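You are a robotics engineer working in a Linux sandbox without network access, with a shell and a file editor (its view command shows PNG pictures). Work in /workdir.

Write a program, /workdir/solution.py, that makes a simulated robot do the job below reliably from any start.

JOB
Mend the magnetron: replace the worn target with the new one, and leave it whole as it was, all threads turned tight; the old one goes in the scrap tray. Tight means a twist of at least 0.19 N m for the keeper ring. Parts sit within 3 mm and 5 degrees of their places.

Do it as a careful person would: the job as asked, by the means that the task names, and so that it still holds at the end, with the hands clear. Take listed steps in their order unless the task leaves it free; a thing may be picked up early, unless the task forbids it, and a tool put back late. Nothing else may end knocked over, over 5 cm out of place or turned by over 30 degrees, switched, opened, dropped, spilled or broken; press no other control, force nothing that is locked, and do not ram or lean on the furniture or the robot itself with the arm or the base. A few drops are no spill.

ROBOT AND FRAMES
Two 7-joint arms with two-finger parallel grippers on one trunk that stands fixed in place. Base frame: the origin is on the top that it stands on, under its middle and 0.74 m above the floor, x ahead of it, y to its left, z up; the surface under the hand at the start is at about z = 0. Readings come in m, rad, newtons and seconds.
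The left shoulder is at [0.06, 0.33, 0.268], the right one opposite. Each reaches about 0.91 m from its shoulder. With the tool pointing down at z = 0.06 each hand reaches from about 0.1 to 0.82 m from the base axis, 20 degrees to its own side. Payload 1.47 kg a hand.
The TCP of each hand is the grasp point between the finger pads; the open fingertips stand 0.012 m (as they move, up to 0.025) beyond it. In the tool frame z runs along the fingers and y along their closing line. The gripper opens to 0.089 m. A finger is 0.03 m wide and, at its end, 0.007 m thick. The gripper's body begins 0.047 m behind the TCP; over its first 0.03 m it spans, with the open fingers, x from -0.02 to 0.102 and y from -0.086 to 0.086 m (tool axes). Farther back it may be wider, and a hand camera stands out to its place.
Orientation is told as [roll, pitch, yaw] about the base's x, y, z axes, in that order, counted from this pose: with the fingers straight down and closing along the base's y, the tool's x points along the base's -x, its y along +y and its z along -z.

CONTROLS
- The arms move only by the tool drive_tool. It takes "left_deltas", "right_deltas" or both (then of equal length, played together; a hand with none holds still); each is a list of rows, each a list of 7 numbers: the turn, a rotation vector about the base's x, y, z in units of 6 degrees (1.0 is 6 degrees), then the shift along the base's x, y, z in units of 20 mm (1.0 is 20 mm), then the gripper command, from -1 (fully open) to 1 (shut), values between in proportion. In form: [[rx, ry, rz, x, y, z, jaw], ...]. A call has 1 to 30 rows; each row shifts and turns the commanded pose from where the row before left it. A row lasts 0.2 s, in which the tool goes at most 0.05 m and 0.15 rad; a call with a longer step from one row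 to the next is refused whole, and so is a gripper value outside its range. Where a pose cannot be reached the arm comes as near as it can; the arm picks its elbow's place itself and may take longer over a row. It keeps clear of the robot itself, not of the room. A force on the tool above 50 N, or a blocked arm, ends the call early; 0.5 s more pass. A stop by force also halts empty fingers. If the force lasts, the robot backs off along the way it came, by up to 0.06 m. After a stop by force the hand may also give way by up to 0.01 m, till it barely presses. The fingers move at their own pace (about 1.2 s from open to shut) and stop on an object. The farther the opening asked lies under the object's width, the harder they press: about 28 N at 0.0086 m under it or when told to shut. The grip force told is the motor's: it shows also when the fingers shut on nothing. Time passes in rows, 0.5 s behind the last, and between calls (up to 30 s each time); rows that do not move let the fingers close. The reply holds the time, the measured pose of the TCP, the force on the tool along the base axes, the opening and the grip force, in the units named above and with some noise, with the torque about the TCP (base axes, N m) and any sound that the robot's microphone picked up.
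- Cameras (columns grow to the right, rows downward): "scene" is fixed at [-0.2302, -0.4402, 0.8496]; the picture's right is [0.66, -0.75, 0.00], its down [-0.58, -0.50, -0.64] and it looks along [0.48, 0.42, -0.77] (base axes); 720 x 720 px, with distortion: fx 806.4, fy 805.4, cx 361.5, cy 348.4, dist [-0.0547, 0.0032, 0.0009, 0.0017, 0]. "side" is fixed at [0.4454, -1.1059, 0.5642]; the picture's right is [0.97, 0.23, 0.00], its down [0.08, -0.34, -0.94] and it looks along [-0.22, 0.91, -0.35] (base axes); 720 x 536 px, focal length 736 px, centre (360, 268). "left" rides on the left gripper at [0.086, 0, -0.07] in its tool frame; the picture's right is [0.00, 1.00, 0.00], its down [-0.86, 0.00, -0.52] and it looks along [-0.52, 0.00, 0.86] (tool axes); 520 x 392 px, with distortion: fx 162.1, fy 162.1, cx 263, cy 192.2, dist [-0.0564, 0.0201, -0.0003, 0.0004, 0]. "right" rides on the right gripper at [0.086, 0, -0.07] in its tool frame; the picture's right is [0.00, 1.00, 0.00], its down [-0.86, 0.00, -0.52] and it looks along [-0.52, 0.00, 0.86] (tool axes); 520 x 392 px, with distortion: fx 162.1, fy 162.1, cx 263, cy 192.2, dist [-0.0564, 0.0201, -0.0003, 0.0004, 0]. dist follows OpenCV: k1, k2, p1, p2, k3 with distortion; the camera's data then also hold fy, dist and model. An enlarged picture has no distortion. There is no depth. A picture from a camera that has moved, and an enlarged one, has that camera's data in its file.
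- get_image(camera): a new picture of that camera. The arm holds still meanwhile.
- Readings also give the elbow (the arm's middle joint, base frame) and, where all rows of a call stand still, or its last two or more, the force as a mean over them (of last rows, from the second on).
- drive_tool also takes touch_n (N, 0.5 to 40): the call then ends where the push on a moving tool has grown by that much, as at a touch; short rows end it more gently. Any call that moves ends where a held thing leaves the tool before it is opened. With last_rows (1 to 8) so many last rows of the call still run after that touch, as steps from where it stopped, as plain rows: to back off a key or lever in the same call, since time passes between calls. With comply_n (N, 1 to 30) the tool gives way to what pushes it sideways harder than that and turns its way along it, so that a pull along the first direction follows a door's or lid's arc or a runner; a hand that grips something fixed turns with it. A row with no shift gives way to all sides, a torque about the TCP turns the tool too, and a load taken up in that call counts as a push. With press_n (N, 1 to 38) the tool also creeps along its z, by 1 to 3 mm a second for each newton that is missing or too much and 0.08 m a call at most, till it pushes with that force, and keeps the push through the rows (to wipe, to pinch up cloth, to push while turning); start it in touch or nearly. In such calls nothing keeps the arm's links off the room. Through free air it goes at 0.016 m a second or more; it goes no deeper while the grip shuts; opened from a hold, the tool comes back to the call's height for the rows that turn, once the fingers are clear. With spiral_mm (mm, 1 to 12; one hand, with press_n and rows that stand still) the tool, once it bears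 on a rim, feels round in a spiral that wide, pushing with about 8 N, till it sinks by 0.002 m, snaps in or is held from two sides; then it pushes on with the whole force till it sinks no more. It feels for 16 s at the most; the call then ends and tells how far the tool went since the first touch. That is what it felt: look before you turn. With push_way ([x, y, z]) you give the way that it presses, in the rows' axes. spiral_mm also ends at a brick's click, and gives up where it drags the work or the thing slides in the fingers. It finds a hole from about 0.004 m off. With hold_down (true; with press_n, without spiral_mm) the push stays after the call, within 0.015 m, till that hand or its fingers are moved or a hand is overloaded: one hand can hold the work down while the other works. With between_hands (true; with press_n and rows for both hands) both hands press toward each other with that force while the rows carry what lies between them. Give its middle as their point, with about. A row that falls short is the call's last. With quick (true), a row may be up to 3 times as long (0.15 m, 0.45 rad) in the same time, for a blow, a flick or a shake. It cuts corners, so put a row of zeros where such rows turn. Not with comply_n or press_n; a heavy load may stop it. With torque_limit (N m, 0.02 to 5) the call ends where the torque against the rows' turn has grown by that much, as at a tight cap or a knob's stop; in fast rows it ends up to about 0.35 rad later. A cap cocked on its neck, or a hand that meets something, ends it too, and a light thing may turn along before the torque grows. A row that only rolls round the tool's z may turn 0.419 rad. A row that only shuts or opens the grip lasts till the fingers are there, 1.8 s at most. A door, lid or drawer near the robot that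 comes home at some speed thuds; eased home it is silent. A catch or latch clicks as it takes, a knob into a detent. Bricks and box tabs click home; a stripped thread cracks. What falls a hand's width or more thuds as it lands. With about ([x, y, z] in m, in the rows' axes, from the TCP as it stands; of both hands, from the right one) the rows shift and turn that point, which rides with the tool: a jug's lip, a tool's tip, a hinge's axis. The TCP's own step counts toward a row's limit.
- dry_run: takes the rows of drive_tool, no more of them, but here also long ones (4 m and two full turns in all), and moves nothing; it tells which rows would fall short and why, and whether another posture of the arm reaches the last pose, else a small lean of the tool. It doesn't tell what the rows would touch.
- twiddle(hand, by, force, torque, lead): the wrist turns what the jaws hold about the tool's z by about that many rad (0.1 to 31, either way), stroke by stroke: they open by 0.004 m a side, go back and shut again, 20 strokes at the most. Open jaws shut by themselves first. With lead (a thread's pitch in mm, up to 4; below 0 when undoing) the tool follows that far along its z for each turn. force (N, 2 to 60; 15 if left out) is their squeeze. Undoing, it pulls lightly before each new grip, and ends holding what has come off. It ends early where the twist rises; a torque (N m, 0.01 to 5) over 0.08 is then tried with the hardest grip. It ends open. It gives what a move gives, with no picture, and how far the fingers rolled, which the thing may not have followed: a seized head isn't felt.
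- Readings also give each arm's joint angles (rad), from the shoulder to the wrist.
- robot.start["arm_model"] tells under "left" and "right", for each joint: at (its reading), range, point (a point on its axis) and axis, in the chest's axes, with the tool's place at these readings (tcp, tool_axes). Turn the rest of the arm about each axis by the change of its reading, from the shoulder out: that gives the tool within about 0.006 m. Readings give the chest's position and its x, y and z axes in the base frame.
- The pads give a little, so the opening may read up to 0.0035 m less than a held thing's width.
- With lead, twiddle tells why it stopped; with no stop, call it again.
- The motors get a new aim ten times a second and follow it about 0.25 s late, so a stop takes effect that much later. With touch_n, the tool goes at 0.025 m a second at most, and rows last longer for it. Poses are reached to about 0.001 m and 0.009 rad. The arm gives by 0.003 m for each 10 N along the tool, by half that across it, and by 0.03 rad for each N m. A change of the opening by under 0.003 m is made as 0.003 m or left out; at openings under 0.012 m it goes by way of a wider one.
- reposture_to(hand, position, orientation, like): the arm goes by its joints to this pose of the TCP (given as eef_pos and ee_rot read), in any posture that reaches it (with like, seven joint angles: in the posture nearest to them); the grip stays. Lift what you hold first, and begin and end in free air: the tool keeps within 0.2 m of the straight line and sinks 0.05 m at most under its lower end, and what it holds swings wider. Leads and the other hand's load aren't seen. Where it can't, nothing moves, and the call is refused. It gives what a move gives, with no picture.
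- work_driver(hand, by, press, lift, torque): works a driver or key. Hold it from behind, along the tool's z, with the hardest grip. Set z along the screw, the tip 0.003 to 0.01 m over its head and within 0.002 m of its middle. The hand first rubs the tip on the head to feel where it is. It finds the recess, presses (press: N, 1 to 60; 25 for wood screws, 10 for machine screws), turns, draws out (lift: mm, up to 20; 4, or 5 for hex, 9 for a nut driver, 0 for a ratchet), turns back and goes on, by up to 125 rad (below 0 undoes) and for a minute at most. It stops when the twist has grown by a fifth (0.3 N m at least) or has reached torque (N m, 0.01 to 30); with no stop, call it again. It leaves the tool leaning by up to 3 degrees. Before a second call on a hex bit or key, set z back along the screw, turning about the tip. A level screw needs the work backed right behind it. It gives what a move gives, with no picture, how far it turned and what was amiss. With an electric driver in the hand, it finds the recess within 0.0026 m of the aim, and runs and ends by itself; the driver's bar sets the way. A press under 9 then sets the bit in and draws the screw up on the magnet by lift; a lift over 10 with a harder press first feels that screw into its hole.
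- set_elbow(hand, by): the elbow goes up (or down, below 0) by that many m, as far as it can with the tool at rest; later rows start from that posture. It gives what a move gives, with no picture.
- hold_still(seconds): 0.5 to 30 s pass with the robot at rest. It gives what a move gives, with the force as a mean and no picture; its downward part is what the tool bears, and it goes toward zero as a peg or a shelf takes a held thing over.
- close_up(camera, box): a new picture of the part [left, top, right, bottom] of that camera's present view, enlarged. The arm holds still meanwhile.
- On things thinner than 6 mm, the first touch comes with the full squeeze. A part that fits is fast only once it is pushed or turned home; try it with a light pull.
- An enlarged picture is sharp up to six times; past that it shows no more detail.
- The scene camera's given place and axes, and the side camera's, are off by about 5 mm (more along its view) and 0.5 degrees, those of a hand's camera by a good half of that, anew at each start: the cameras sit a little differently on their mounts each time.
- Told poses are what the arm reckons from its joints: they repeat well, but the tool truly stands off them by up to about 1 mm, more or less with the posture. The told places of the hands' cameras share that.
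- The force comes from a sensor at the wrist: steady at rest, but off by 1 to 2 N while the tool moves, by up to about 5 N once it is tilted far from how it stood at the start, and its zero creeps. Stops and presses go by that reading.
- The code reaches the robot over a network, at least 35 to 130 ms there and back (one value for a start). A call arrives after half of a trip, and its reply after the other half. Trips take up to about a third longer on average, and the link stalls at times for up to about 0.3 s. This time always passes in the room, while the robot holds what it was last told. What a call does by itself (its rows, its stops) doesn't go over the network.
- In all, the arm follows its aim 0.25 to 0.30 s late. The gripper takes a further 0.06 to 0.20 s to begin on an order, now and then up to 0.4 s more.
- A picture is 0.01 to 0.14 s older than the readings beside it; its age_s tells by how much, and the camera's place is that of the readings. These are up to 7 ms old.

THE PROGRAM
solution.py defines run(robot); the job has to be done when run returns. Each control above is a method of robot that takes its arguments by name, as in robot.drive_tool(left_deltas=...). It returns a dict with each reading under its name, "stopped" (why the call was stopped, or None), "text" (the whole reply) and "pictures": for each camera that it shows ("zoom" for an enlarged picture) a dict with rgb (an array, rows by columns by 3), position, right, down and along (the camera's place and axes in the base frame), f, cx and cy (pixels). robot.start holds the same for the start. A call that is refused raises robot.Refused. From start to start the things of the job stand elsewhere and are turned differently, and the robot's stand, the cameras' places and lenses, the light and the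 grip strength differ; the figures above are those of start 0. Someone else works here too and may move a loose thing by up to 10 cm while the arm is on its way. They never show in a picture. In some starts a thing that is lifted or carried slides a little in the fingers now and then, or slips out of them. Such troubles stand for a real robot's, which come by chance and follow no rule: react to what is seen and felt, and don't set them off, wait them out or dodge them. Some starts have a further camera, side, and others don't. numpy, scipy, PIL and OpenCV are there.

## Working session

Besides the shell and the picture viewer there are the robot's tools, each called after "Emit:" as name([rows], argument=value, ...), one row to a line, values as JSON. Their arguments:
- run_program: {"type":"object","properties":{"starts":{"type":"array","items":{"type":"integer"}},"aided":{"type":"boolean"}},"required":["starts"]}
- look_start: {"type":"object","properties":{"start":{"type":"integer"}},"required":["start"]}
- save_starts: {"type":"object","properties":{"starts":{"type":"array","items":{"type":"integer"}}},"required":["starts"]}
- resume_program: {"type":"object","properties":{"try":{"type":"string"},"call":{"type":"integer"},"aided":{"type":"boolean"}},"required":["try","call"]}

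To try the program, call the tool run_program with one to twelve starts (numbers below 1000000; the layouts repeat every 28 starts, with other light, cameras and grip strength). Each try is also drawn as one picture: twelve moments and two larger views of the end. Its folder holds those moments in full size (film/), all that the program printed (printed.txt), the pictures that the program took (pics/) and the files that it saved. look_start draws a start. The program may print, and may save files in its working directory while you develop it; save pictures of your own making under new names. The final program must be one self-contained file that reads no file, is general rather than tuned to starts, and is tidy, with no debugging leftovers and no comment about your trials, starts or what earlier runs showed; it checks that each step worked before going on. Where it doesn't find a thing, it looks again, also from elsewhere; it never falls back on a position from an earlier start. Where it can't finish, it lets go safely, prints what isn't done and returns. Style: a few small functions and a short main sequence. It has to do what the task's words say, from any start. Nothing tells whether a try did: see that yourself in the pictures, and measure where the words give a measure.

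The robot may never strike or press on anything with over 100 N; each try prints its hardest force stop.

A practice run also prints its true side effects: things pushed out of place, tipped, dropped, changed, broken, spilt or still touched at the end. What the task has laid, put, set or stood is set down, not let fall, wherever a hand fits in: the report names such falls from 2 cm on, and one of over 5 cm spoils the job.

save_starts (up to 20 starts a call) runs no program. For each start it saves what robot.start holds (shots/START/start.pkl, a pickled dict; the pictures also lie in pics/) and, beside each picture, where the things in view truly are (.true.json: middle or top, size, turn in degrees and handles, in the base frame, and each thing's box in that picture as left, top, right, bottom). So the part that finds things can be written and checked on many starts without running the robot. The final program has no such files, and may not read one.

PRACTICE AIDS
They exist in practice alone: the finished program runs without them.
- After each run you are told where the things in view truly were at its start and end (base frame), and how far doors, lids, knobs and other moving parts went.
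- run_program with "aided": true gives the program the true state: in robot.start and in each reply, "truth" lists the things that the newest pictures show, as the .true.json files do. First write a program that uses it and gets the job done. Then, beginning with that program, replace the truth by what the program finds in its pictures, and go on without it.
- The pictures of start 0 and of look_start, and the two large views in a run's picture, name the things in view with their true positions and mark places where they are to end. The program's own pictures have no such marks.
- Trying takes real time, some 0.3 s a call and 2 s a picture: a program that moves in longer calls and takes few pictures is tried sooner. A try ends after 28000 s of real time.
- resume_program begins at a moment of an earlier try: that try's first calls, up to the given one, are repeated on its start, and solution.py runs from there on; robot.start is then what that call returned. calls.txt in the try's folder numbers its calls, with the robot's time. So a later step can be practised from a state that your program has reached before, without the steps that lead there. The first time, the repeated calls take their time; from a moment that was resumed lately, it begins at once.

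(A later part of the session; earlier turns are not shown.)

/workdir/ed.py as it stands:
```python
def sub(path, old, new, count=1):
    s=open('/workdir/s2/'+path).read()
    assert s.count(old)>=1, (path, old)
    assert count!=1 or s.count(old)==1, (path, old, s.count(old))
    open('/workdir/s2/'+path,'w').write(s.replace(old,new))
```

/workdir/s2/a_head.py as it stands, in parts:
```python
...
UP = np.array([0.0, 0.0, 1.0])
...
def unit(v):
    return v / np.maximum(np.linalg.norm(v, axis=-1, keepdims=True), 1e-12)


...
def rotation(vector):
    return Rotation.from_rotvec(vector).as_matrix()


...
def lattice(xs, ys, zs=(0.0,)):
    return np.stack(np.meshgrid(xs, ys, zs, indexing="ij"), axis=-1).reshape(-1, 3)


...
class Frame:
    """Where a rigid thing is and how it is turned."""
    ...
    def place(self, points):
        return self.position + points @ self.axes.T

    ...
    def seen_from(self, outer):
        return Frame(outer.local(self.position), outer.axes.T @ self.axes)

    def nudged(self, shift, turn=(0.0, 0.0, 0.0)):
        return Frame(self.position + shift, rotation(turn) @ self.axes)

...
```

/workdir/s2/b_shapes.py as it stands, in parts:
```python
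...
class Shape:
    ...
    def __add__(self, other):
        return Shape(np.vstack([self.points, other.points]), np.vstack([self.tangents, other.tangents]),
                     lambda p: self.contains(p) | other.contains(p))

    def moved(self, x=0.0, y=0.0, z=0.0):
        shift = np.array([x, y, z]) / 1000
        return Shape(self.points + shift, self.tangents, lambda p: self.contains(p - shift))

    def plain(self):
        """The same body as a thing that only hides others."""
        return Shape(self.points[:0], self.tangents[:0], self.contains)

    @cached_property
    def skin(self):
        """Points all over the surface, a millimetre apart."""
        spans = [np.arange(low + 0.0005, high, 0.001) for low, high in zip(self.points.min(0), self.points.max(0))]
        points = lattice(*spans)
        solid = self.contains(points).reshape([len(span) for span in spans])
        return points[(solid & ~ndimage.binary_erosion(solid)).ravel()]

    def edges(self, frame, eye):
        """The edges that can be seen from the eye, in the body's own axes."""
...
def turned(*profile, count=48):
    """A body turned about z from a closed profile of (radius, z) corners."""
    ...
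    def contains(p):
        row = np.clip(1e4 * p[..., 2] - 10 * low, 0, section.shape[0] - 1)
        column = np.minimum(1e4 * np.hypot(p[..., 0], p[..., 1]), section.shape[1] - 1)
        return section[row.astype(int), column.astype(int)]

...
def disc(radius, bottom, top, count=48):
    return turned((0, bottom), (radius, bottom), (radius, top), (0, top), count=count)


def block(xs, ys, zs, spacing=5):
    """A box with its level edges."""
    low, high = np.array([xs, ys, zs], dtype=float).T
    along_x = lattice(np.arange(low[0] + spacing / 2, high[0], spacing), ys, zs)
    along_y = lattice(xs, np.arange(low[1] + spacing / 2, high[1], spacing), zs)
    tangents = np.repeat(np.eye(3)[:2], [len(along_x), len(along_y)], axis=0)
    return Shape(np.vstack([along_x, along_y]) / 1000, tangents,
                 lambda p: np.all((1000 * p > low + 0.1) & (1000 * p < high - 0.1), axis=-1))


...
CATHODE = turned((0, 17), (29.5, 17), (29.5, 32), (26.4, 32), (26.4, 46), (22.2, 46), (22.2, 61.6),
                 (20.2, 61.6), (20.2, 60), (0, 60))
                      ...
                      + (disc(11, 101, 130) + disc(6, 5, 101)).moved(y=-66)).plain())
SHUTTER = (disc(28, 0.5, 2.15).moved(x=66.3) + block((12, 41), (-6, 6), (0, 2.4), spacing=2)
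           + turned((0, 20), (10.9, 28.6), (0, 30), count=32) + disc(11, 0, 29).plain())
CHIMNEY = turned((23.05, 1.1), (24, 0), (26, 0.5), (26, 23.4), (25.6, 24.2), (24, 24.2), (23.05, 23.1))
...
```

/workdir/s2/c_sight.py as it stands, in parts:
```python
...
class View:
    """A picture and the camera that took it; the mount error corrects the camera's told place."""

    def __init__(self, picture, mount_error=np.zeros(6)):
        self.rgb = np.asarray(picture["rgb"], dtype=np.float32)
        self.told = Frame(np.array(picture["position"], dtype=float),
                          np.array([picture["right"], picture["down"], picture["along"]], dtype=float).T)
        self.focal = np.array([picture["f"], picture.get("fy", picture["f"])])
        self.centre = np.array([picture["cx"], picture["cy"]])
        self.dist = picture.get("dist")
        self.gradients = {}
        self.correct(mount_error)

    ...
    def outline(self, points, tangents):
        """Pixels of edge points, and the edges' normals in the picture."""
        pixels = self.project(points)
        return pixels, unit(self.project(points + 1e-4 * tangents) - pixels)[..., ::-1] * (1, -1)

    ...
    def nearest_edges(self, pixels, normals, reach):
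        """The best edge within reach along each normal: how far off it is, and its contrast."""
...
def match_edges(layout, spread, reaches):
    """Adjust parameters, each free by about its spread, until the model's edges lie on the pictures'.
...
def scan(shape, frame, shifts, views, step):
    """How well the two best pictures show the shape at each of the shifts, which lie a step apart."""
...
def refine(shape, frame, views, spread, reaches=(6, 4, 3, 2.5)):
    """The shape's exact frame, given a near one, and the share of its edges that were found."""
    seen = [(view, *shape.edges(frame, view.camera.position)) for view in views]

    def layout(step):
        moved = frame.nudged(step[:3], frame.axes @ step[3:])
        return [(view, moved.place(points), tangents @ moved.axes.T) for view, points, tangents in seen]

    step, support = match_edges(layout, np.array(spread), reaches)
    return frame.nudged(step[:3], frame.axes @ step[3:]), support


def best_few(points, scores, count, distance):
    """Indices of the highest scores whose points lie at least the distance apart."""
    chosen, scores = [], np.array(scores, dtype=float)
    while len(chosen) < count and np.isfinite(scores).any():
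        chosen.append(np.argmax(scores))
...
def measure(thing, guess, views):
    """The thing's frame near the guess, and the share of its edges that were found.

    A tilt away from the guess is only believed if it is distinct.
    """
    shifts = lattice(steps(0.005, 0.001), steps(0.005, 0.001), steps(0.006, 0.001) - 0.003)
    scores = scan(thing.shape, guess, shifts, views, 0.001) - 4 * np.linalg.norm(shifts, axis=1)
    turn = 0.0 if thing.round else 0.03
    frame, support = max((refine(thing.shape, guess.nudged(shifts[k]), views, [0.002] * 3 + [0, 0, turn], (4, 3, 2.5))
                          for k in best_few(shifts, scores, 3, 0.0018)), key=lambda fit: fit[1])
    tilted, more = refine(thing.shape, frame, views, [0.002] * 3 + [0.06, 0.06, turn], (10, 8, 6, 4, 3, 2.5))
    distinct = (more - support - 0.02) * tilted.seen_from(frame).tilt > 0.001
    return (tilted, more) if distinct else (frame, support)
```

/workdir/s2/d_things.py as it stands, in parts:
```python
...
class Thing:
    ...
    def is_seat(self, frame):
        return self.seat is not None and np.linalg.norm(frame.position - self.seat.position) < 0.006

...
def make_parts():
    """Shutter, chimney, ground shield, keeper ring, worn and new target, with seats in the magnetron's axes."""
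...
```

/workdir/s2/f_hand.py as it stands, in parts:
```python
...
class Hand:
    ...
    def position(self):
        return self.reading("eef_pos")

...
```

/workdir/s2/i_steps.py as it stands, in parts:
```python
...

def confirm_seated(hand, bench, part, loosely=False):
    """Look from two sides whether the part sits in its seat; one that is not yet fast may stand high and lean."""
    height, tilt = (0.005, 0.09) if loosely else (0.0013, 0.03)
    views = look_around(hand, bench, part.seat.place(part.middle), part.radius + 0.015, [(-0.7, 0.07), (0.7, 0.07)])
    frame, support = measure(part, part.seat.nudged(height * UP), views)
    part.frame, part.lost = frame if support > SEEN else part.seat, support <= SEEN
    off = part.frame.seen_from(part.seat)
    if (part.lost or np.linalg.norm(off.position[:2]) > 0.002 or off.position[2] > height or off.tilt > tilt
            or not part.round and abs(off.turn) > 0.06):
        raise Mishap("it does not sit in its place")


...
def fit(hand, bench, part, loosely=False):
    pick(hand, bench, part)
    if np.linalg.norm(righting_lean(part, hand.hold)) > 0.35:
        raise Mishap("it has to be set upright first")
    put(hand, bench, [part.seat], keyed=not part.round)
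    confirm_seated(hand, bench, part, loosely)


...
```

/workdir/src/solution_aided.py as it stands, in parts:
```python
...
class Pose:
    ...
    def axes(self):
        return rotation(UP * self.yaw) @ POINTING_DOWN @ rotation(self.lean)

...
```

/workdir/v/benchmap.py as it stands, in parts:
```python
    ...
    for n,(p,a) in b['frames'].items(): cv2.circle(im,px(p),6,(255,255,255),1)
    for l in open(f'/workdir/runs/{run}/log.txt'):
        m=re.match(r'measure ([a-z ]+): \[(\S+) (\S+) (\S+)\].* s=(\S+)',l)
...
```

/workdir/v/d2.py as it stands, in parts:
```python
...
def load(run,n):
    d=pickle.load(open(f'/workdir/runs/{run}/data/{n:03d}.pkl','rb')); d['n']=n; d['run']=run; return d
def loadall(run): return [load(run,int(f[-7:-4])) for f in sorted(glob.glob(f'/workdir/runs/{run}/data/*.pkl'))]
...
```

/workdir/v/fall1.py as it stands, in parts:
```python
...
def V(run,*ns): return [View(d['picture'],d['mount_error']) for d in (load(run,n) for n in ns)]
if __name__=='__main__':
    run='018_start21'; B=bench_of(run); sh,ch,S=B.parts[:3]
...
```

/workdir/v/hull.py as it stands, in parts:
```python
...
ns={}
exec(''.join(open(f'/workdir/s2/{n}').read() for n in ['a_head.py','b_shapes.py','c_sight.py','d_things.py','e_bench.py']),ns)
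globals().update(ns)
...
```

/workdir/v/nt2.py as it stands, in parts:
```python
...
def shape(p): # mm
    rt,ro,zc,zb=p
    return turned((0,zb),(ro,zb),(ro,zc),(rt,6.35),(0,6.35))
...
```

View /workdir/my/t2.png

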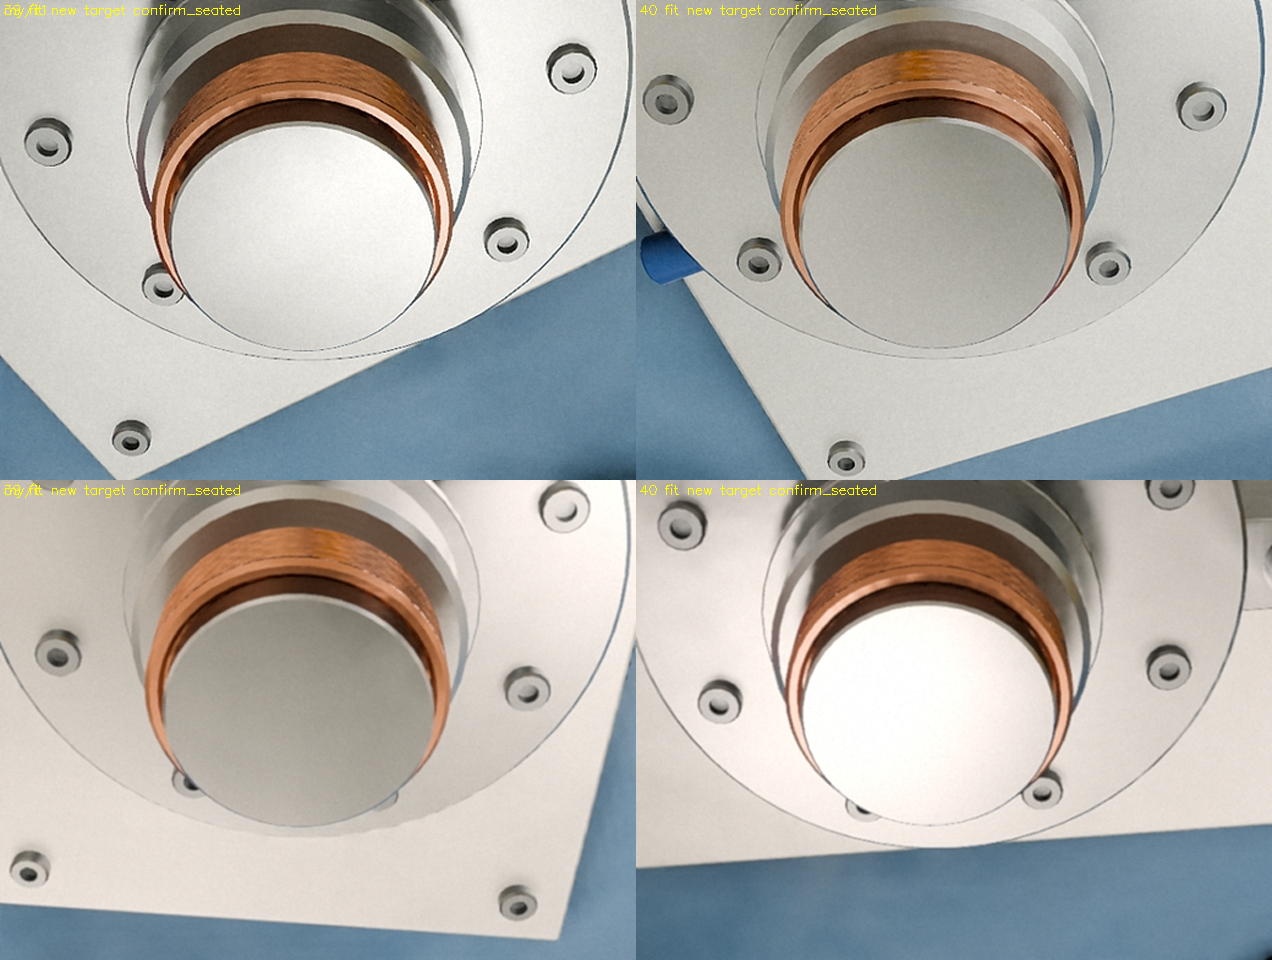

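```bash
cd /workdir && cat > v/edges.py <<'EOF'
import sys,pickle,re,glob,collections,numpy as np,cv2
ns={}
exec(''.join(open(f'/workdir/s2/{n}').read() for n in ['a_head.py','b_shapes.py','c_sight.py','d_things.py','e_bench.py']),ns)
globals().update(ns)
parts={p.name:p for p in make_parts()}
def cases(pattern):
    for run in sorted(glob.glob(f'/workdir/runs/{pattern}')):
        pics=[];tag=''
        for l in open(run+'/log.txt'):
            if l.startswith('=='): tag=l.split('>')[-1].split()[0] if '>' in l else l.split()[1]
            m=re.match(r'\s+#\d+ pic (\d+)',l)
            if m: pics.append(int(m[1]))
            m=re.match(r'measure ([a-z ]+): \[(\S+) (\S+) (\S+)\] tilt (\S+) turn (\S+) s=(\S+)',l)
            if m and m[1] in parts and float(m[7])>0.5 and float(m[5])<4 and tag!='examine':
                yield run,tag,m[1],Frame(np.array([float(m[k]) for k in (2,3,4)])/1000,rotation(UP*np.radians(float(m[6])))),pics[-2:] if tag=='confirm_seated' else pics[-1:]
def view(run,n):
    d=pickle.load(open(f'{run}/data/{n:03d}.pkl','rb')); return View(d['picture'],d['mount_error'])
if __name__=='__main__':
    stat=collections.defaultdict(lambda:[0,0])
    for run,tag,name,frame,pics in cases('019_*'):
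        if name not in sys.argv[1:]: continue
        part=parts[name]; views=[view(run,n) for n in pics]
        frame,s=measure(part,frame,views)
        for v in views:
            p,t=part.shape.edges(frame,v.camera.position)
            px,nm=v.outline(frame.place(p),t@frame.axes.T)
            off,w=v.nearest_edges(px,nm,2.5)
            for q,tt,ok in zip(p,t,(abs(off)<1)&(w>0)):
                if name=='shutter':
                    r=np.hypot(q[0]-0.0663,q[1]); key=('disc',round(q[2]*1000,1)) if abs(r-.028)<1e-5 else ('knob',round(np.hypot(*q[:2])*1000,1),round(q[2]*1000,1)) if q[2]>0.01 else ('arm',round(q[2]*1000,1),'x' if tt[0] else 'y%d'%round(q[0]*1000))
                else: key=('wall',) if tt[2] else (round(np.hypot(*q[:2])*1000,1),round(q[2]*1000,1))
                k=(name,'seat' if tag=='confirm_seated' else 'other',str(key)); stat[k][0]+=ok; stat[k][1]+=1
    for k in sorted(stat): print(k,stat[k][1],round(stat[k][0]/stat[k][1],2))
EOF
(python v/edges.py shutter 'new target' > /tmp/e1.txt &  python v/edges.py 'keeper ring' chimney 'ground shield' 'worn target' > /tmp/e2.txt; wait); cat /tmp/e1.txt /tmp/e2.txt
```

```text
('new target', 'other', "('wall',)") 234 0.89
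('new target', 'other', '(np.float64(18.6), np.float64(6.4))') 1872 0.83
('new target', 'other', '(np.float64(19.1), np.float64(0.4))') 834 0.92
('new target', 'other', '(np.float64(19.1), np.float64(5.7))') 1518 0.7
('new target', 'seat', "('wall',)") 156 0.63
('new target', 'seat', '(np.float64(18.6), np.float64(6.4))') 1248 0.67
('new target', 'seat', '(np.float64(19.1), np.float64(0.4))') 562 0.58
('new target', 'seat', '(np.float64(19.1), np.float64(5.7))') 1248 0.69
('shutter', 'other', "('arm', np.float64(0.0), 'x')") 1330 0.68
('shutter', 'other', "('arm', np.float64(0.0), 'y12')") 548 0.2
('shutter', 'other', "('arm', np.float64(2.4), 'x')") 2658 0.77
('shutter', 'other', "('arm', np.float64(2.4), 'y12')") 548 0.33
('shutter', 'other', "('arm', np.float64(2.4), 'y41')") 570 0.01
('shutter', 'other', "('disc', np.float64(0.5))") 1630 0.43
('shutter', 'other', "('disc', np.float64(2.2))") 4560 0.85
('shutter', 'other', "('knob', np.float64(10.9), np.float64(28.6))") 2647 0.63
('shutter', 'seat', "('arm', np.float64(0.0), 'x')") 702 0.75
('shutter', 'seat', "('arm', np.float64(0.0), 'y12')") 82 0.13
('shutter', 'seat', "('arm', np.float64(2.4), 'x')") 1315 0.72
('shutter', 'seat', "('arm', np.float64(2.4), 'y12')") 141 0.26
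('shutter', 'seat', "('arm', np.float64(2.4), 'y41')") 324 0.02
('shutter', 'seat', "('disc', np.float64(0.5))") 928 0.4
('shutter', 'seat', "('disc', np.float64(2.2))") 2592 0.78
('shutter', 'seat', "('knob', np.float64(10.9), np.float64(28.6))") 1728 0.54
('chimney', 'other', "('wall',)") 2310 0.63
('chimney', 'other', '(np.float64(23.0), np.float64(1.1))') 1635 0.86
('chimney', 'other', '(np.float64(23.0), np.float64(23.1))') 3542 0.89
('chimney', 'other', '(np.float64(23.1), np.float64(1.1))') 35 0.89
('chimney', 'other', '(np.float64(23.1), np.float64(23.1))') 154 0.89
('chimney', 'other', '(np.float64(24.0), np.float64(0.0))') 1078 0.86
('chimney', 'other', '(np.float64(24.0), np.float64(24.2))') 3696 0.86
('chimney', 'other', '(np.float64(25.6), np.float64(24.2))') 3696 0.76
('chimney', 'other', '(np.float64(26.0), np.float64(0.5))') 1493 0.93
('chimney', 'other', '(np.float64(26.0), np.float64(23.4))') 2283 0.69
('chimney', 'seat', "('wall',)") 660 0.9
('chimney', 'seat', '(np.float64(23.0), np.float64(1.1))') 506 0.35
('chimney', 'seat', '(np.float64(23.0), np.float64(23.1))') 1012 0.8
('chimney', 'seat', '(np.float64(23.1), np.float64(1.1))') 18 0.33
('chimney', 'seat', '(np.float64(23.1), np.float64(23.1))') 44 0.66
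('chimney', 'seat', '(np.float64(24.0), np.float64(0.0))') 196 0.38
('chimney', 'seat', '(np.float64(24.0), np.float64(24.2))') 1056 0.87
('chimney', 'seat', '(np.float64(25.6), np.float64(24.2))') 1056 0.59
('chimney', 'seat', '(np.float64(26.0), np.float64(0.5))') 429 0.86
('chimney', 'seat', '(np.float64(26.0), np.float64(23.4))') 773 0.68
('ground shield', 'other', "('wall',)") 4312 0.8
('ground shield', 'other', '(np.float64(19.6), np.float64(40.0))') 1805 0.77
('ground shield', 'other', '(np.float64(19.6), np.float64(50.3))') 3696 0.93
('ground shield', 'other', '(np.float64(21.4), np.float64(50.5))') 3696 0.79
('ground shield', 'other', '(np.float64(22.7), np.float64(43.5))') 123 0.83
('ground shield', 'other', '(np.float64(22.7), np.float64(49.1))') 187 0.94
('ground shield', 'other', '(np.float64(22.8), np.float64(43.5))') 1270 0.87
('ground shield', 'other', '(np.float64(22.8), np.float64(49.1))') 2779 0.83
('ground shield', 'other', '(np.float64(26.8), np.float64(1.0))') 447 0.64
('ground shield', 'other', '(np.float64(27.8), np.float64(0.0))') 29 0.31
('ground shield', 'other', '(np.float64(28.7), np.float64(43.5))') 3092 0.88
('ground shield', 'other', '(np.float64(29.6), np.float64(0.3))') 1430 0.8
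('ground shield', 'other', '(np.float64(29.6), np.float64(42.4))') 2608 0.78
('ground shield', 'seat', "('wall',)") 2464 0.93
('ground shield', 'seat', '(np.float64(19.6), np.float64(40.0))') 1097 0.93
('ground shield', 'seat', '(np.float64(19.6), np.float64(50.3))') 2112 0.82
('ground shield', 'seat', '(np.float64(21.4), np.float64(50.5))') 2112 0.72
('ground shield', 'seat', '(np.float64(22.7), np.float64(43.5))') 54 0.85
('ground shield', 'seat', '(np.float64(22.7), np.float64(49.1))') 132 0.86
('ground shield', 'seat', '(np.float64(22.8), np.float64(43.5))') 723 0.8
('ground shield', 'seat', '(np.float64(22.8), np.float64(49.1))') 1972 0.78
('ground shield', 'seat', '(np.float64(26.8), np.float64(1.0))') 610 0.1
('ground shield', 'seat', '(np.float64(27.8), np.float64(0.0))') 27 0.11
('ground shield', 'seat', '(np.float64(28.7), np.float64(43.5))') 2112 0.75
('ground shield', 'seat', '(np.float64(29.6), np.float64(0.3))') 822 0.45
('ground shield', 'seat', '(np.float64(29.6), np.float64(42.4))') 1833 0.77
('keeper ring', 'other', "('wall',)") 492 0.72
('keeper ring', 'other', '(np.float64(16.5), np.float64(13.5))') 1185 0.82
('keeper ring', 'other', '(np.float64(16.6), np.float64(12.0))') 2231 0.59
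('keeper ring', 'other', '(np.float64(16.6), np.float64(13.5))') 2607 0.84
('keeper ring', 'other', '(np.float64(17.9), np.float64(15.2))') 1738 0.87
('keeper ring', 'other', '(np.float64(18.0), np.float64(15.2))') 2054 0.86
('keeper ring', 'other', '(np.float64(22.2), np.float64(1.0))') 814 0.88
('keeper ring', 'other', '(np.float64(22.3), np.float64(1.0))') 342 0.89
('keeper ring', 'other', '(np.float64(23.2), np.float64(0.0))') 915 0.8
('keeper ring', 'other', '(np.float64(24.7), np.float64(15.2))') 3792 0.92
('keeper ring', 'other', '(np.float64(25.5), np.float64(0.3))') 1532 0.84
('keeper ring', 'other', '(np.float64(25.6), np.float64(13.9))') 2514 0.85
('keeper ring', 'seat', "('wall',)") 244 0.66
('keeper ring', 'seat', '(np.float64(16.5), np.float64(13.5))') 660 0.78
('keeper ring', 'seat', '(np.float64(16.6), np.float64(12.0))') 1278 0.78
('keeper ring', 'seat', '(np.float64(16.6), np.float64(13.5))') 1452 0.81
('keeper ring', 'seat', '(np.float64(17.9), np.float64(15.2))') 968 0.81
('keeper ring', 'seat', '(np.float64(18.0), np.float64(15.2))') 1144 0.81
('keeper ring', 'seat', '(np.float64(22.2), np.float64(1.0))') 379 0.23
('keeper ring', 'seat', '(np.float64(22.3), np.float64(1.0))') 176 0.26
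('keeper ring', 'seat', '(np.float64(23.2), np.float64(0.0))') 183 0.12
('keeper ring', 'seat', '(np.float64(24.7), np.float64(15.2))') 2112 0.76
('keeper ring', 'seat', '(np.float64(25.5), np.float64(0.3))') 861 0.74
('keeper ring', 'seat', '(np.float64(25.6), np.float64(13.9))') 1584 0.76
('worn target', 'other', '(np.float64(11.0), np.float64(2.7))') 2112 0.83
('worn target', 'other', '(np.float64(15.4), np.float64(6.5))') 2112 1.0
('worn target', 'other', '(np.float64(19.1), np.float64(0.5))') 841 0.89
('worn target', 'other', '(np.float64(19.1), np.float64(6.0))') 2112 0.77
('worn target', 'other', '(np.float64(6.6), np.float64(6.5))') 2024 0.97
('worn target', 'other', '(np.float64(6.7), np.float64(6.5))') 88 0.95
```

```bash
cd /workdir && cp -r s2 /tmp/s2_019 && cat > /tmp/ed1.py <<'EOF'
import sys; sys.path.insert(0,'/workdir')
from ed import sub
sub('b_shapes.py','''                     lambda p: self.contains(p) | other.contains(p))''','''                     lambda p: self.contains(p) | other.contains(p), self.wall)''')
sub('b_shapes.py','''def block(xs, ys, zs, spacing=5):
    """A box with its level edges."""
    low, high = np.array([xs, ys, zs], dtype=float).T
    along_x = lattice(np.arange(low[0] + spacing / 2, high[0], spacing), ys, zs)
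    along_y = lattice(xs, np.arange(low[1] + spacing / 2, high[1], spacing), zs)
''','''def block(xs, ys, zs, spacing=5, ends=True):
    """A box with its level edges; without ends, only with those along x."""
    low, high = np.array([xs, ys, zs], dtype=float).T
    along_x = lattice(np.arange(low[0] + spacing / 2, high[0], spacing), ys, zs)
    along_y = lattice(xs if ends else [], np.arange(low[1] + spacing / 2, high[1], spacing), zs)
''')
sub('b_shapes.py','''SHUTTER = (disc(28, 0.5, 2.15).moved(x=66.3) + block((12, 41), (-6, 6), (0, 2.4), spacing=2)
           + turned((0, 20), (10.9, 28.6), (0, 30), count=32) + disc(11, 0, 29).plain())''','''SHUTTER = ((turned((0, 0.5), (28, 2.15), (0, 2.15)) + disc(28, 0.5, 2.15).plain()).moved(x=66.3)
           + block((12, 39), (-6, 6), (0, 2.4), spacing=2, ends=False)
           + turned((0, 20), (10.9, 28.6), (0, 30), count=32) + disc(11, 0, 29).plain())''')
sub('d_things.py','''    @cached_property
    def middle(self):''','''    def shape_at(self, frame):
        """Its shape; in its seat, the cathode hides some of its edges."""
        if not self.is_seat(frame):
            return self.shape
        return self.shape + CATHODE.moved(z=-1000 * self.seat.position[2]).plain()

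    @cached_property
    def middle(self):''')
sub('c_sight.py','''    scores = scan(thing.shape, guess, shifts, views, 0.001) - 4 * np.linalg.norm(shifts, axis=1)
    turn = 0.0 if thing.round else 0.03
    frame, support = max((refine(thing.shape, guess.nudged(shifts[k]), views, [0.002] * 3 + [0, 0, turn], (4, 3, 2.5))
                          for k in best_few(shifts, scores, 3, 0.0018)), key=lambda fit: fit[1])
    tilted, more = refine(thing.shape, frame, views,''','''    shape, turn = thing.shape_at(guess), 0.0 if thing.round else 0.03
    scores = scan(shape, guess, shifts, views, 0.001) - 4 * np.linalg.norm(shifts, axis=1)
    frame, support = max((refine(shape, guess.nudged(shifts[k]), views, [0.002] * 3 + [0, 0, turn], (4, 3, 2.5))
                          for k in best_few(shifts, scores, 3, 0.0018)), key=lambda fit: fit[1])
    tilted, more = refine(shape, frame, views,''')
EOF
python /tmp/ed1.py; cat > v/seat.py <<'EOF'
import sys; sys.path.insert(0,'/workdir/v')
from edges import *
seats={n:p.seat for n,p in parts.items()}
for run,tag,name,frame,pics in cases(sys.argv[1]):
    if name not in sys.argv[2:] or tag not in('confirm_seated',) : continue
    b=pickle.load(open(run+'/bench.pkl','rb')); mag=Frame(*b['frames']['magnetron'])
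    part=parts[name]; part.seat=mag@seats[name]; views=[view(run,n) for n in pics]
    f,s=measure(part,part.seat.nudged(0.0013*UP),views); off=f.seen_from(part.seat)
    print(run[-11:],name,np.round(1000*off.position,1),round(np.degrees(off.tilt),1),round(np.degrees(off.turn),1),round(s,2),'| single',[(np.round(1000*(g.position-f.position),1).tolist(),round(np.degrees(g.tilt),1).item(),round(t,2).item()) for g,t in (measure(part,part.seat,[v]) for v in views)])
EOF
(python v/seat.py '019_*' 'new target' 'keeper ring' > /tmp/e1.txt & python v/seat.py '019_*' shutter > /tmp/e2.txt; wait); sort -k2,2 -s /tmp/e1.txt; cat /tmp/e2.txt
```

```text
019_start10 keeper ring [-0.2  0.3  2.6] 0.0 0.0 0.67 | single [([-0.1, -0.1, 0.4], 0.0, 0.88), ([0.3, -0.4, 0.4], 0.0, 0.93)]
019_start10 keeper ring [ 0.  -0.  -0.2] 0.0 0.0 0.81 | single [([-0.1, -0.2, 0.5], 0.0, 0.85), ([0.3, -0.2, 0.4], 0.0, 0.9)]
019_start11 keeper ring [-0.2  0.   3.1] 0.0 0.0 0.71 | single [([0.2, 0.5, -0.7], 0.0, 0.76), ([-0.4, 0.1, -0.8], 0.0, 0.88)]
019_start11 keeper ring [-0.2 -0.2  0.2] 0.0 0.0 0.69 | single [([0.1, 0.4, -0.5], 0.0, 0.79), ([-0.4, 0.1, -0.8], 0.0, 0.88)]
019_start12 keeper ring [-0.2 -0.1  2.7] 0.0 0.0 0.85 | single [([-0.0, -0.0, -0.1], 0.0, 0.9), ([-0.0, 0.1, -0.1], 0.0, 0.8)]
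019_start12 keeper ring [-0.   0.   0.3] 0.0 0.0 0.84 | single [([0.1, 0.1, -0.3], 0.0, 0.83), ([-0.2, 0.1, -0.3], 0.0, 0.92)]
019_start13 keeper ring [-0.2  0.1  2.6] 0.0 0.0 0.7 | single [([-0.1, 0.6, -0.8], 0.0, 0.78), ([-0.2, -0.1, -0.6], 0.0, 0.87)]
019_start13 keeper ring [-0.3  0.2 -0.2] 0.0 0.0 0.76 | single [([0.1, 0.3, -0.4], 0.0, 0.79), ([-0.2, 0.0, -0.5], 0.0, 0.85)]
019_start14 keeper ring [ 0.2 -0.4  3.4] 0.0 0.0 0.88 | single [([-0.1, -0.0, -0.3], 0.0, 0.93), ([-0.0, 0.2, -0.2], 0.0, 0.88)]
019_start14 keeper ring [-0.2 -0.4 -0.2] 0.0 0.0 0.62 | single [([-0.0, 0.5, 0.3], 0.0, 0.89), ([0.1, -0.0, 0.2], 0.0, 0.95)]
019_start15 keeper ring [-0.5 -0.1  2.9] 0.0 0.0 0.85 | single [([-0.0, 0.2, -0.2], 0.0, 0.87), ([-0.1, -0.0, -0.2], 0.0, 0.85)]
019_start15 keeper ring [-0.2 -0.1  0.3] 0.0 0.0 0.76 | single [([-0.2, 0.4, -0.5], 0.0, 0.86), ([-0.3, -0.2, -0.8], 0.0, 0.85)]
019_start17 keeper ring [0.3 0.  3.2] 0.0 0.0 0.88 | single [([0.1, 0.0, 0.2], 0.0, 0.92), ([0.0, -0.0, 0.0], 0.0, 0.85)]
019_start17 keeper ring [0.3 0.  0.5] 0.0 0.0 0.83 | single [([0.1, 0.0, -0.3], 0.0, 0.87), ([-0.2, 0.1, -0.2], 0.0, 0.93)]
019_start18 keeper ring [-0.2 -0.1  2.5] 0.0 0.0 0.84 | single [([0.1, -0.0, 0.1], 0.0, 0.89), ([-0.1, -0.2, 0.3], 0.0, 0.85)]
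019_start18 keeper ring [-0.5  0.2  0. ] 0.0 0.0 0.86 | single [([0.0, 0.3, -0.3], 0.0, 0.86), ([0.0, -0.0, -0.0], 0.0, 0.93)]
019_start21 keeper ring [-0.3  0.2  2.8] 0.0 0.0 0.87 | single [([0.0, -0.0, 0.1], 0.0, 0.82), ([-0.1, 0.1, -0.2], 0.0, 0.92)]
019_start21 keeper ring [-0.4 -0.  -0. ] 0.0 0.0 0.88 | single [([-0.0, -0.1, 0.1], 0.0, 0.86), ([0.1, -0.0, 0.1], 0.0, 0.9)]
019_start23 keeper ring [-0.1  0.1  2.5] 0.0 0.0 0.67 | single [([-0.0, 0.3, -0.2], 0.0, 0.76), ([-0.0, -0.1, -0.2], 0.0, 0.84)]
019_start23 keeper ring [-0.3  0.1 -0.6] 0.0 0.0 0.76 | single [([-0.1, -0.1, 0.3], 0.0, 0.81), ([0.2, -0.1, 0.2], 0.0, 0.85)]
/019_start4 keeper ring [-0.1  0.   3.2] 0.0 0.0 0.6 | single [([0.6, -0.4, -0.0], 0.0, 0.91), ([-0.1, -0.1, 0.3], 0.0, 0.9)]
/019_start4 keeper ring [-0.2 -0.  -0.3] 0.0 0.0 0.77 | single [([-0.2, -0.2, 0.6], 0.0, 0.89), ([0.3, -0.3, 0.5], 0.0, 0.91)]
019_start10 new target [-0.1  0.2 -0.1] 0.0 0.0 0.74 | single [([-0.1, -0.3, 0.7], 0.0, 0.76), ([-0.1, 0.0, -0.3], 0.0, 0.89)]
019_start11 new target [ 0.1  0.4 -0.1] 0.0 0.0 0.57 | single [([0.6, -1.1, 0.9], 1.8, 0.79), ([0.1, 0.3, -1.0], 0.0, 0.63)]
019_start12 new target [-0.1  0.   0.8] 0.0 0.0 0.59 | single [([-0.0, -1.9, 2.4], 0.0, 0.69), ([-0.9, 0.5, -1.8], 0.0, 0.77)]
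019_start13 new target [-0.4  0.4 -0.6] 2.7 -0.0 0.57 | single [([0.1, -2.5, 4.1], 2.5, 0.64), ([1.3, -0.5, 1.6], 0.0, 0.75)]
019_start13 new target [-0.1  0.  -0.2] 0.0 0.0 0.59 | single [([-0.0, -0.2, 0.4], 0.0, 0.7), ([-1.1, -0.2, -1.7], 0.0, 0.67)]
019_start14 new target [ 0.  -0.7  0.7] 1.1 -0.0 0.7 | single [([-0.1, 0.1, -0.1], 0.0, 0.74), ([-0.8, 0.2, -1.2], 0.0, 0.84)]
019_start15 new target [0.1 0.  0.3] 0.0 0.0 0.71 | single [([0.0, 0.1, -0.2], 0.0, 0.82), ([1.9, 0.0, 3.1], 1.9, 0.72)]
019_start17 new target [ 0.4 -0.2  0.9] 1.0 -0.0 0.74 | single [([-0.2, 0.2, -0.2], 0.0, 0.72), ([1.4, -0.0, 1.7], 0.0, 0.69)]
019_start18 new target [-0.7  0.1  0.4] 0.0 0.0 0.6 | single [([2.8, -1.1, 3.6], 3.0, 0.63), ([-0.3, -1.3, 2.0], 1.2, 0.72)]
019_start21 new target [-0.5  0.5  0.1] 0.9 0.0 0.7 | single [([-0.2, -0.1, -0.9], 0.0, 0.78), ([-0.1, -1.4, 2.1], 0.0, 0.62)]
019_start23 new target [-0.   0.4 -0.3] 0.0 0.0 0.55 | single [([-0.3, -0.3, -0.5], 0.0, 0.67), ([-0.7, -1.7, 2.2], 1.3, 0.59)]
/019_start4 new target [-0.2 -0.3  0.8] 2.4 0.0 0.57 | single [([1.4, -0.5, 1.2], 0.0, 0.71), ([-0.5, -0.9, 1.6], 1.5, 0.72)]
/019_start4 new target [-0.1 -0.2 -0.2] 1.3 0.0 0.71 | single [([0.2, 0.4, -0.4], 0.0, 0.76), ([0.2, -0.2, -0.3], 0.0, 0.75)]
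019_start10 shutter [-0.7  0.1  1.2] 1.9 -0.4 0.74 | single [([-1.7, 0.6, -3.4], 0.0, 0.75), ([0.8, 0.9, -1.8], 1.5, 0.81)]
019_start10 shutter [-0.7 -0.1 -0.3] 0.0 -0.3 0.7 | single [([-0.2, -0.1, 0.7], 0.0, 0.7), ([0.3, -0.2, 0.3], 0.0, 0.78)]
019_start11 shutter [-1.4  0.2  2.1] 2.2 -1.6 0.64 | single [([-1.7, 0.9, -2.9], 2.0, 0.67), ([1.0, 1.1, -2.4], 1.6, 0.71)]
019_start11 shutter [-0.8  0.1  0. ] 0.0 -1.5 0.67 | single [([-0.2, -0.4, 0.7], 0.0, 0.67), ([-0.0, 0.0, -0.2], 0.0, 0.7)]
019_start12 shutter [-0.8  0.3  1.1] 2.2 -0.9 0.76 | single [([-0.9, 0.0, -1.4], 1.8, 0.91), ([0.4, -0.1, -0.0], 1.9, 0.73)]
019_start12 shutter [-0.7  0.1 -0. ] 0.0 -0.1 0.78 | single [([0.0, -0.6, 0.8], 0.0, 0.74), ([-0.0, 0.1, -0.0], 0.0, 0.87)]
019_start13 shutter [-1.2  0.4  2. ] 2.4 -0.4 0.65 | single [([-1.5, 0.4, -2.6], 2.0, 0.77), ([0.6, 1.2, -2.4], 1.6, 0.67)]
019_start13 shutter [-0.6  0.5  0. ] 0.0 -0.1 0.73 | single [([0.1, -0.4, 0.3], 0.0, 0.72), ([-0.4, 0.2, -0.5], 0.0, 0.76)]
019_start14 shutter [-1.2 -0.1  1.6] 2.2 -0.6 0.78 | single [([-1.0, 0.1, -1.5], 1.4, 0.91), ([0.2, 0.1, -0.3], 2.1, 0.73)]
019_start14 shutter [-1.  -0.   0.2] 0.0 0.0 0.81 | single [([0.0, 0.1, -0.1], 0.0, 0.75), ([-0.2, 0.0, -0.3], 0.0, 0.9)]
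019_start15 shutter [-1.1  0.6  0.7] 1.9 -0.4 0.76 | single [([-1.3, -0.1, -2.1], 0.0, 0.88), ([-1.5, 2.8, -6.1], 0.0, 0.68)]
019_start15 shutter [-0.7  0.3 -0.3] 0.0 -0.2 0.78 | single [([0.0, -0.2, 0.2], 0.0, 0.67), ([0.0, 0.0, 0.0], 0.0, 0.87)]
019_start17 shutter [-1.  -0.4  1.9] 2.2 0.6 0.71 | single [([-1.9, 0.2, -3.3], 0.0, 0.76), ([0.3, -0.1, 0.1], 2.3, 0.72)]
019_start17 shutter [-0.7 -0.5  0.5] 0.0 0.4 0.73 | single [([0.0, -0.0, -0.2], 0.0, 0.73), ([-0.1, 0.2, 0.1], 0.0, 0.73)]
019_start18 shutter [-1.   0.4  1.8] 2.2 0.2 0.69 | single [([-1.0, 0.4, -1.6], 1.6, 0.73), ([0.5, 0.4, -1.0], 2.1, 0.72)]
019_start18 shutter [-0.7  0.4 -0.1] 0.0 0.1 0.69 | single [([-0.2, -0.4, 0.8], 0.0, 0.73), ([0.1, -0.0, 0.1], 0.0, 0.71)]
019_start21 shutter [-1.1  0.6  1.1] 2.0 0.5 0.72 | single [([-0.5, 0.1, -0.6], 1.8, 0.77), ([0.5, 0.3, -0.9], 1.9, 0.72)]
019_start21 shutter [-0.8  0.4 -0. ] 0.0 0.4 0.68 | single [([-0.1, -0.1, 0.3], 0.0, 0.67), ([0.1, -0.1, 0.2], 0.0, 0.69)]
019_start23 shutter [-1.   0.3  0.9] 2.0 -1.3 0.7 | single [([-2.1, 0.8, -3.9], 0.0, 0.73), ([0.8, 0.6, -1.5], 1.5, 0.73)]
019_start23 shutter [-0.8  0.3 -0.3] 0.0 -0.9 0.66 | single [([-0.1, -0.4, 0.6], 0.0, 0.66), ([-0.0, -0.0, -0.1], 0.0, 0.71)]
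/019_start4 shutter [-0.9  0.3  0.8] 1.9 -0.2 0.73 | single [([0.0, -0.0, 0.1], 1.7, 0.76), ([0.5, 0.2, -0.3], 1.8, 0.72)]
/019_start4 shutter [-0.9  0.1  1.3] 2.0 -0.1 0.69 | single [([-0.2, 0.1, -0.3], 1.8, 0.75), ([0.5, 0.0, -0.2], 2.1, 0.73)]
/019_start4 shutter [-0.9  0.4  1. ] 2.0 -0.6 0.71 | single [([-0.2, 0.1, -0.3], 1.7, 0.79), ([0.4, 0.1, -0.0], 2.0, 0.68)]
/019_start4 shutter [-0.8  0.4  0.6] 1.9 0.2 0.71 | single [([0.0, 0.0, 0.2], 1.7, 0.76), ([0.3, -0.3, 0.5], 2.2, 0.73)]
/019_start4 shutter [-1.1  0.1  1.8] 2.2 -0.3 0.68 | single [([-0.5, 0.3, -0.8], 1.7, 0.76), ([0.5, 0.2, -1.0], 1.8, 0.64)]
/019_start4 shutter [-1.1 -0.1  1.3] 2.0 -0.2 0.7 | single [([-0.4, 0.2, -0.6], 1.7, 0.76), ([1.5, 2.0, -5.5], 0.0, 0.63)]
/019_start4 shutter [-1.1  0.3  1.4] 2.2 -0.2 0.72 | single [([-0.2, 0.2, -0.2], 1.7, 0.76), ([0.4, 0.1, -0.4], 2.0, 0.69)]
```

```bash
cd /workdir && cat > /tmp/ed2.py <<'EOF'
import sys; sys.path.insert(0,'/workdir')
from ed import sub
sub('c_sight.py','''    """The shape's exact frame, given a near one, and the share of its edges that were found."""
    seen = [(view, *shape.edges(frame, view.camera.position)) for view in views]

    def layout(step):
        moved = frame.nudged(step[:3], frame.axes @ step[3:])
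        return [(view, moved.place(points), tangents @ moved.axes.T) for view, points, tangents in seen]

    step, support = match_edges(layout, np.array(spread), reaches)
    return frame.nudged(step[:3], frame.axes @ step[3:]), support
''','''    """The shape's exact frame, given a near one, and the share of its edges that were found.

    The arm's place is not quite as told, so the sight lines of two views may pass each other by a little.
    """
    seen = [(view, *shape.edges(frame, view.camera.position)) for view in views]
    across = unit(np.cross(*(views[k].camera.position - frame.position for k in (0, -1))))

    def layout(step):
        moved = frame.nudged(step[:3], frame.axes @ step[3:6])
        return [(view, moved.place(points) + way * step[6] * across, tangents @ moved.axes.T)
                for way, (view, points, tangents) in zip((-1, 1), seen)]

    step, support = match_edges(layout, np.array([*spread, 0.0003]), reaches)
    return frame.nudged(step[:3], frame.axes @ step[3:6]), support
''')
EOF
python /tmp/ed2.py; sed -i "s/,'| single'.*$/)/" v/seat.py; (python v/seat.py '01[89]_*' 'new target' > /tmp/e1.txt & python v/seat.py '019_*' shutter 'keeper ring' 'ground shield' chimney > /tmp/e2.txt; wait); cat /tmp/e1.txt; sort -k2,2 -s /tmp/e2.txt | cut -c4- | pr -2 -t -w 150
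```

```text
/018_start0 new target [ 0.9 -1.4  2.9] 0.0 0.0 0.74
/018_start0 new target [-1.1 -1.5  0.5] 0.0 0.0 0.59
/018_start1 new target [ 0.3 -2.   3.1] 0.0 0.0 0.76
/018_start1 new target [ 0.1 -0.2  0.2] 0.0 0.0 0.71
/018_start2 new target [-1.2  0.5  0.1] 0.0 0.0 0.79
/018_start3 new target [-0.6 -2.6  3.3] 4.0 -0.0 0.55
/018_start3 new target [-0.1 -1.4  2.3] 1.1 -0.0 0.65
/018_start5 new target [-0.  -0.5  1.2] 0.0 0.0 0.71
/018_start6 new target [ 1.  -1.6  0.7] 0.0 0.0 0.58
/018_start8 new target [-0.6  0.1  0.3] 0.0 0.0 0.78
/018_start9 new target [-0.2  0.4  0.2] 0.0 0.0 0.85
/018_start9 new target [ 0.6 -2.2  3.1] 0.0 0.0 0.61
019_start10 new target [-0.1  0.1 -0.1] 0.0 0.0 0.77
019_start11 new target [ 0.1  0.4 -0.2] 0.0 0.0 0.57
019_start12 new target [-0.1  0.1  0.8] 0.0 0.0 0.6
019_start13 new target [ 0.   0.1 -0.1] 0.0 0.0 0.62
019_start13 new target [ 0.1 -0.5  0.4] 1.4 -0.0 0.69
019_start14 new target [-0.  -0.6  0.6] 1.1 -0.0 0.75
019_start15 new target [0.1 0.  0.3] 0.0 0.0 0.7
019_start17 new target [ 0.3 -0.2  0.8] 0.8 0.0 0.78
019_start18 new target [-0.6  0.1  0.3] 0.0 0.0 0.73
019_start21 new target [-0.4  0.4 -0. ] 0.7 -0.0 0.71
019_start23 new target [-0.   0.3 -0.1] 0.8 -0.0 0.66
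/019_start4 new target [-0.4  0.3  0.3] 0.9 -0.0 0.79
/019_start4 new target [ 0.1 -0.2 -0.2] 0.0 0.0 0.71
_start10 chimney [-0.5	0.2  0.1] 0.0 0.0 0.83				   _start14 keeper ring [ 0.1 -0.4  3.4] 0.0 0.0 0.9
_start11 chimney [ 0.4 -0.7  0.2] 0.0 0.0 0.66				   _start14 keeper ring [-0.1 -0.3  0.3] 0.0 0.0 0.91
_start12 chimney [-0.2 -0.5 -0.1] 0.0 0.0 0.8				   _start15 keeper ring [-0.5 -0.1  2.9] 0.0 0.0 0.85
_start13 chimney [ 0.2 -0.3 -0.1] 0.0 0.0 0.75				   _start15 keeper ring [-0.2 -0.1  0.3] 0.0 0.0 0.79
_start14 chimney [ 0.  -0.7  0.6] 0.0 0.0 0.77				   _start17 keeper ring [0.3 0.	 3.2] 0.0 0.0 0.89
_start15 chimney [ 0.4 -0.3 -0.1] 0.0 0.0 0.78				   _start17 keeper ring [0.3 0.	 0.4] 0.0 0.0 0.9
_start17 chimney [-0.2 -0.3  0.6] 0.0 0.0 0.81				   _start18 keeper ring [-0.1 -0.1  2.5] 0.0 0.0 0.84
_start18 chimney [0.5 0.  0.2] 0.0 0.0 0.78				   _start18 keeper ring [-0.5  0.2  0. ] 0.0 0.0 0.9
_start21 chimney [-0.1 -0.6 -0. ] 0.0 0.0 0.79				   _start21 keeper ring [-0.3  0.2  2.8] 0.0 0.0 0.87
_start23 chimney [ 0.4 -0.3 -0.4] 0.0 0.0 0.76				   _start21 keeper ring [-0.4 -0.  -0. ] 0.0 0.0 0.87
9_start4 chimney [-0.1 -0.6 -0.1] 0.0 0.0 0.64				   _start23 keeper ring [-0.2  0.1  2.5] 0.0 0.0 0.81
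_start10 ground shield [-0.1 -0.4  1.3] 0.0 0.0 0.83			   _start23 keeper ring [-0.3  0.1 -0.6] 0.0 0.0 0.79
_start10 ground shield [-0.2  0.  -0.2] 0.0 0.0 0.81			   9_start4 keeper ring [0.1 0.	 2.7] 0.0 0.0 0.82
_start11 ground shield [-0.4 -0.1  1.1] 0.0 0.0 0.79			   9_start4 keeper ring [-0.1 -0.1 -0.2] 0.0 0.0 0.87
_start11 ground shield [-0.2  0.  -0.4] 0.0 0.0 0.79			   _start10 shutter [-0.7  0.1	1.3] 2.0 -0.4 0.73
_start12 ground shield [-0.1 -0.1  1. ] 0.0 0.0 0.86			   _start10 shutter [-0.7 -0.2 -0.2] 0.0 -0.1 0.72
_start12 ground shield [-0.1  0.  -0.2] 0.0 0.0 0.86			   _start11 shutter [-1.3  0.2	2. ] 2.2 -1.6 0.63
_start13 ground shield [0.1 0.	0.8] 0.0 0.0 0.81			   _start11 shutter [-0.8  0.	0.1] 0.0 -1.5 0.67
_start13 ground shield [-0.2  0.1 -0.3] 0.0 0.0 0.8			   _start12 shutter [-0.8  0.2	1. ] 2.1 -0.9 0.77
_start14 ground shield [-0.1 -0.3  1.4] 0.0 0.0 0.83			   _start12 shutter [-0.7  0.1 -0.1] 0.0 -0.1 0.78
_start14 ground shield [ 0.2 -0.3  0.2] 0.0 0.0 0.82			   _start13 shutter [-1.1  0.5	1.7] 2.3 -0.5 0.69
_start15 ground shield [-0.  -0.5  1. ] 0.0 0.0 0.83			   _start13 shutter [-0.6  0.5 -0. ] 0.0 -0.1 0.73
_start15 ground shield [-0.1 -0.  -0.2] 0.0 0.0 0.8			   _start14 shutter [-1.1 -0.	1.6] 2.2 -0.7 0.78
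_start17 ground shield [0.6 0.2 1.7] 0.0 0.0 0.83			   _start14 shutter [-1.  -0.	0.2] 0.0 0.0 0.82
_start17 ground shield [0.4 0.	0.4] 0.0 0.0 0.82			   _start15 shutter [-1.1  0.5	0.8] 1.9 -0.3 0.76
_start18 ground shield [-0.   0.2  0.9] 0.0 0.0 0.81			   _start15 shutter [-0.7  0.3 -0.3] 0.0 -0.1 0.78
_start18 ground shield [-0.2  0.1 -0.3] 0.0 0.0 0.81			   _start17 shutter [-1.  -0.4	1.7] 2.1 0.5 0.73
_start21 ground shield [-0.   0.1  0.7] 0.0 0.0 0.83			   _start17 shutter [-0.6 -0.4	0.3] 0.0 0.3 0.73
_start21 ground shield [-0.4 -0.  -0.2] 0.0 0.0 0.83			   _start18 shutter [-1.   0.4	1.7] 2.1 0.2 0.73
_start23 ground shield [-0.1 -0.3  1. ] 0.0 0.0 0.78			   _start18 shutter [-0.7  0.4 -0.1] 0.0 0.1 0.69
_start23 ground shield [-0.1  0.1 -0.8] 0.0 0.0 0.82			   _start21 shutter [-1.1  0.6	1.1] 1.9 0.5 0.73
9_start4 ground shield [-0.2  0.3  1.1] 0.0 0.0 0.84			   _start21 shutter [-0.8  0.4 -0. ] 0.0 0.4 0.68
9_start4 ground shield [-0.   0.1 -0.4] 0.0 0.0 0.74			   _start23 shutter [-1.   0.3	0.9] 2.0 -1.3 0.71
_start10 keeper ring [-0.2  0.1	 2.8] 0.0 0.0 0.89			   _start23 shutter [-0.8  0.3 -0.2] 0.0 -0.9 0.65
_start10 keeper ring [ 0.  -0.	-0.2] 0.0 0.0 0.84			   9_start4 shutter [-0.9  0.2	0.9] 1.9 -0.1 0.71
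_start11 keeper ring [-0.2  0.	 3.1] 0.0 0.0 0.69			   9_start4 shutter [-0.9  0.1	1.3] 2.0 -0.1 0.69
_start11 keeper ring [-0.2 -0.1	 0.2] 0.0 0.0 0.74			   9_start4 shutter [-0.9  0.4	1. ] 2.0 -0.6 0.72
_start12 keeper ring [-0.2 -0.1	 2.7] 0.0 0.0 0.85			   9_start4 shutter [-0.8  0.5	0.5] 1.7 0.1 0.71
_start12 keeper ring [-0.   0.	 0.3] 0.0 0.0 0.88			   9_start4 shutter [-1.   0.2	1.6] 2.0 -0.4 0.7
_start13 keeper ring [-0.2  0.1	 2.6] 0.0 0.0 0.78			   9_start4 shutter [-1.1 -0.1	1.2] 2.0 -0.2 0.71
_start13 keeper ring [-0.3  0.2 -0.2] 0.0 0.0 0.77			   9_start4 shutter [-1.1  0.3	1.3] 2.2 -0.3 0.71
```

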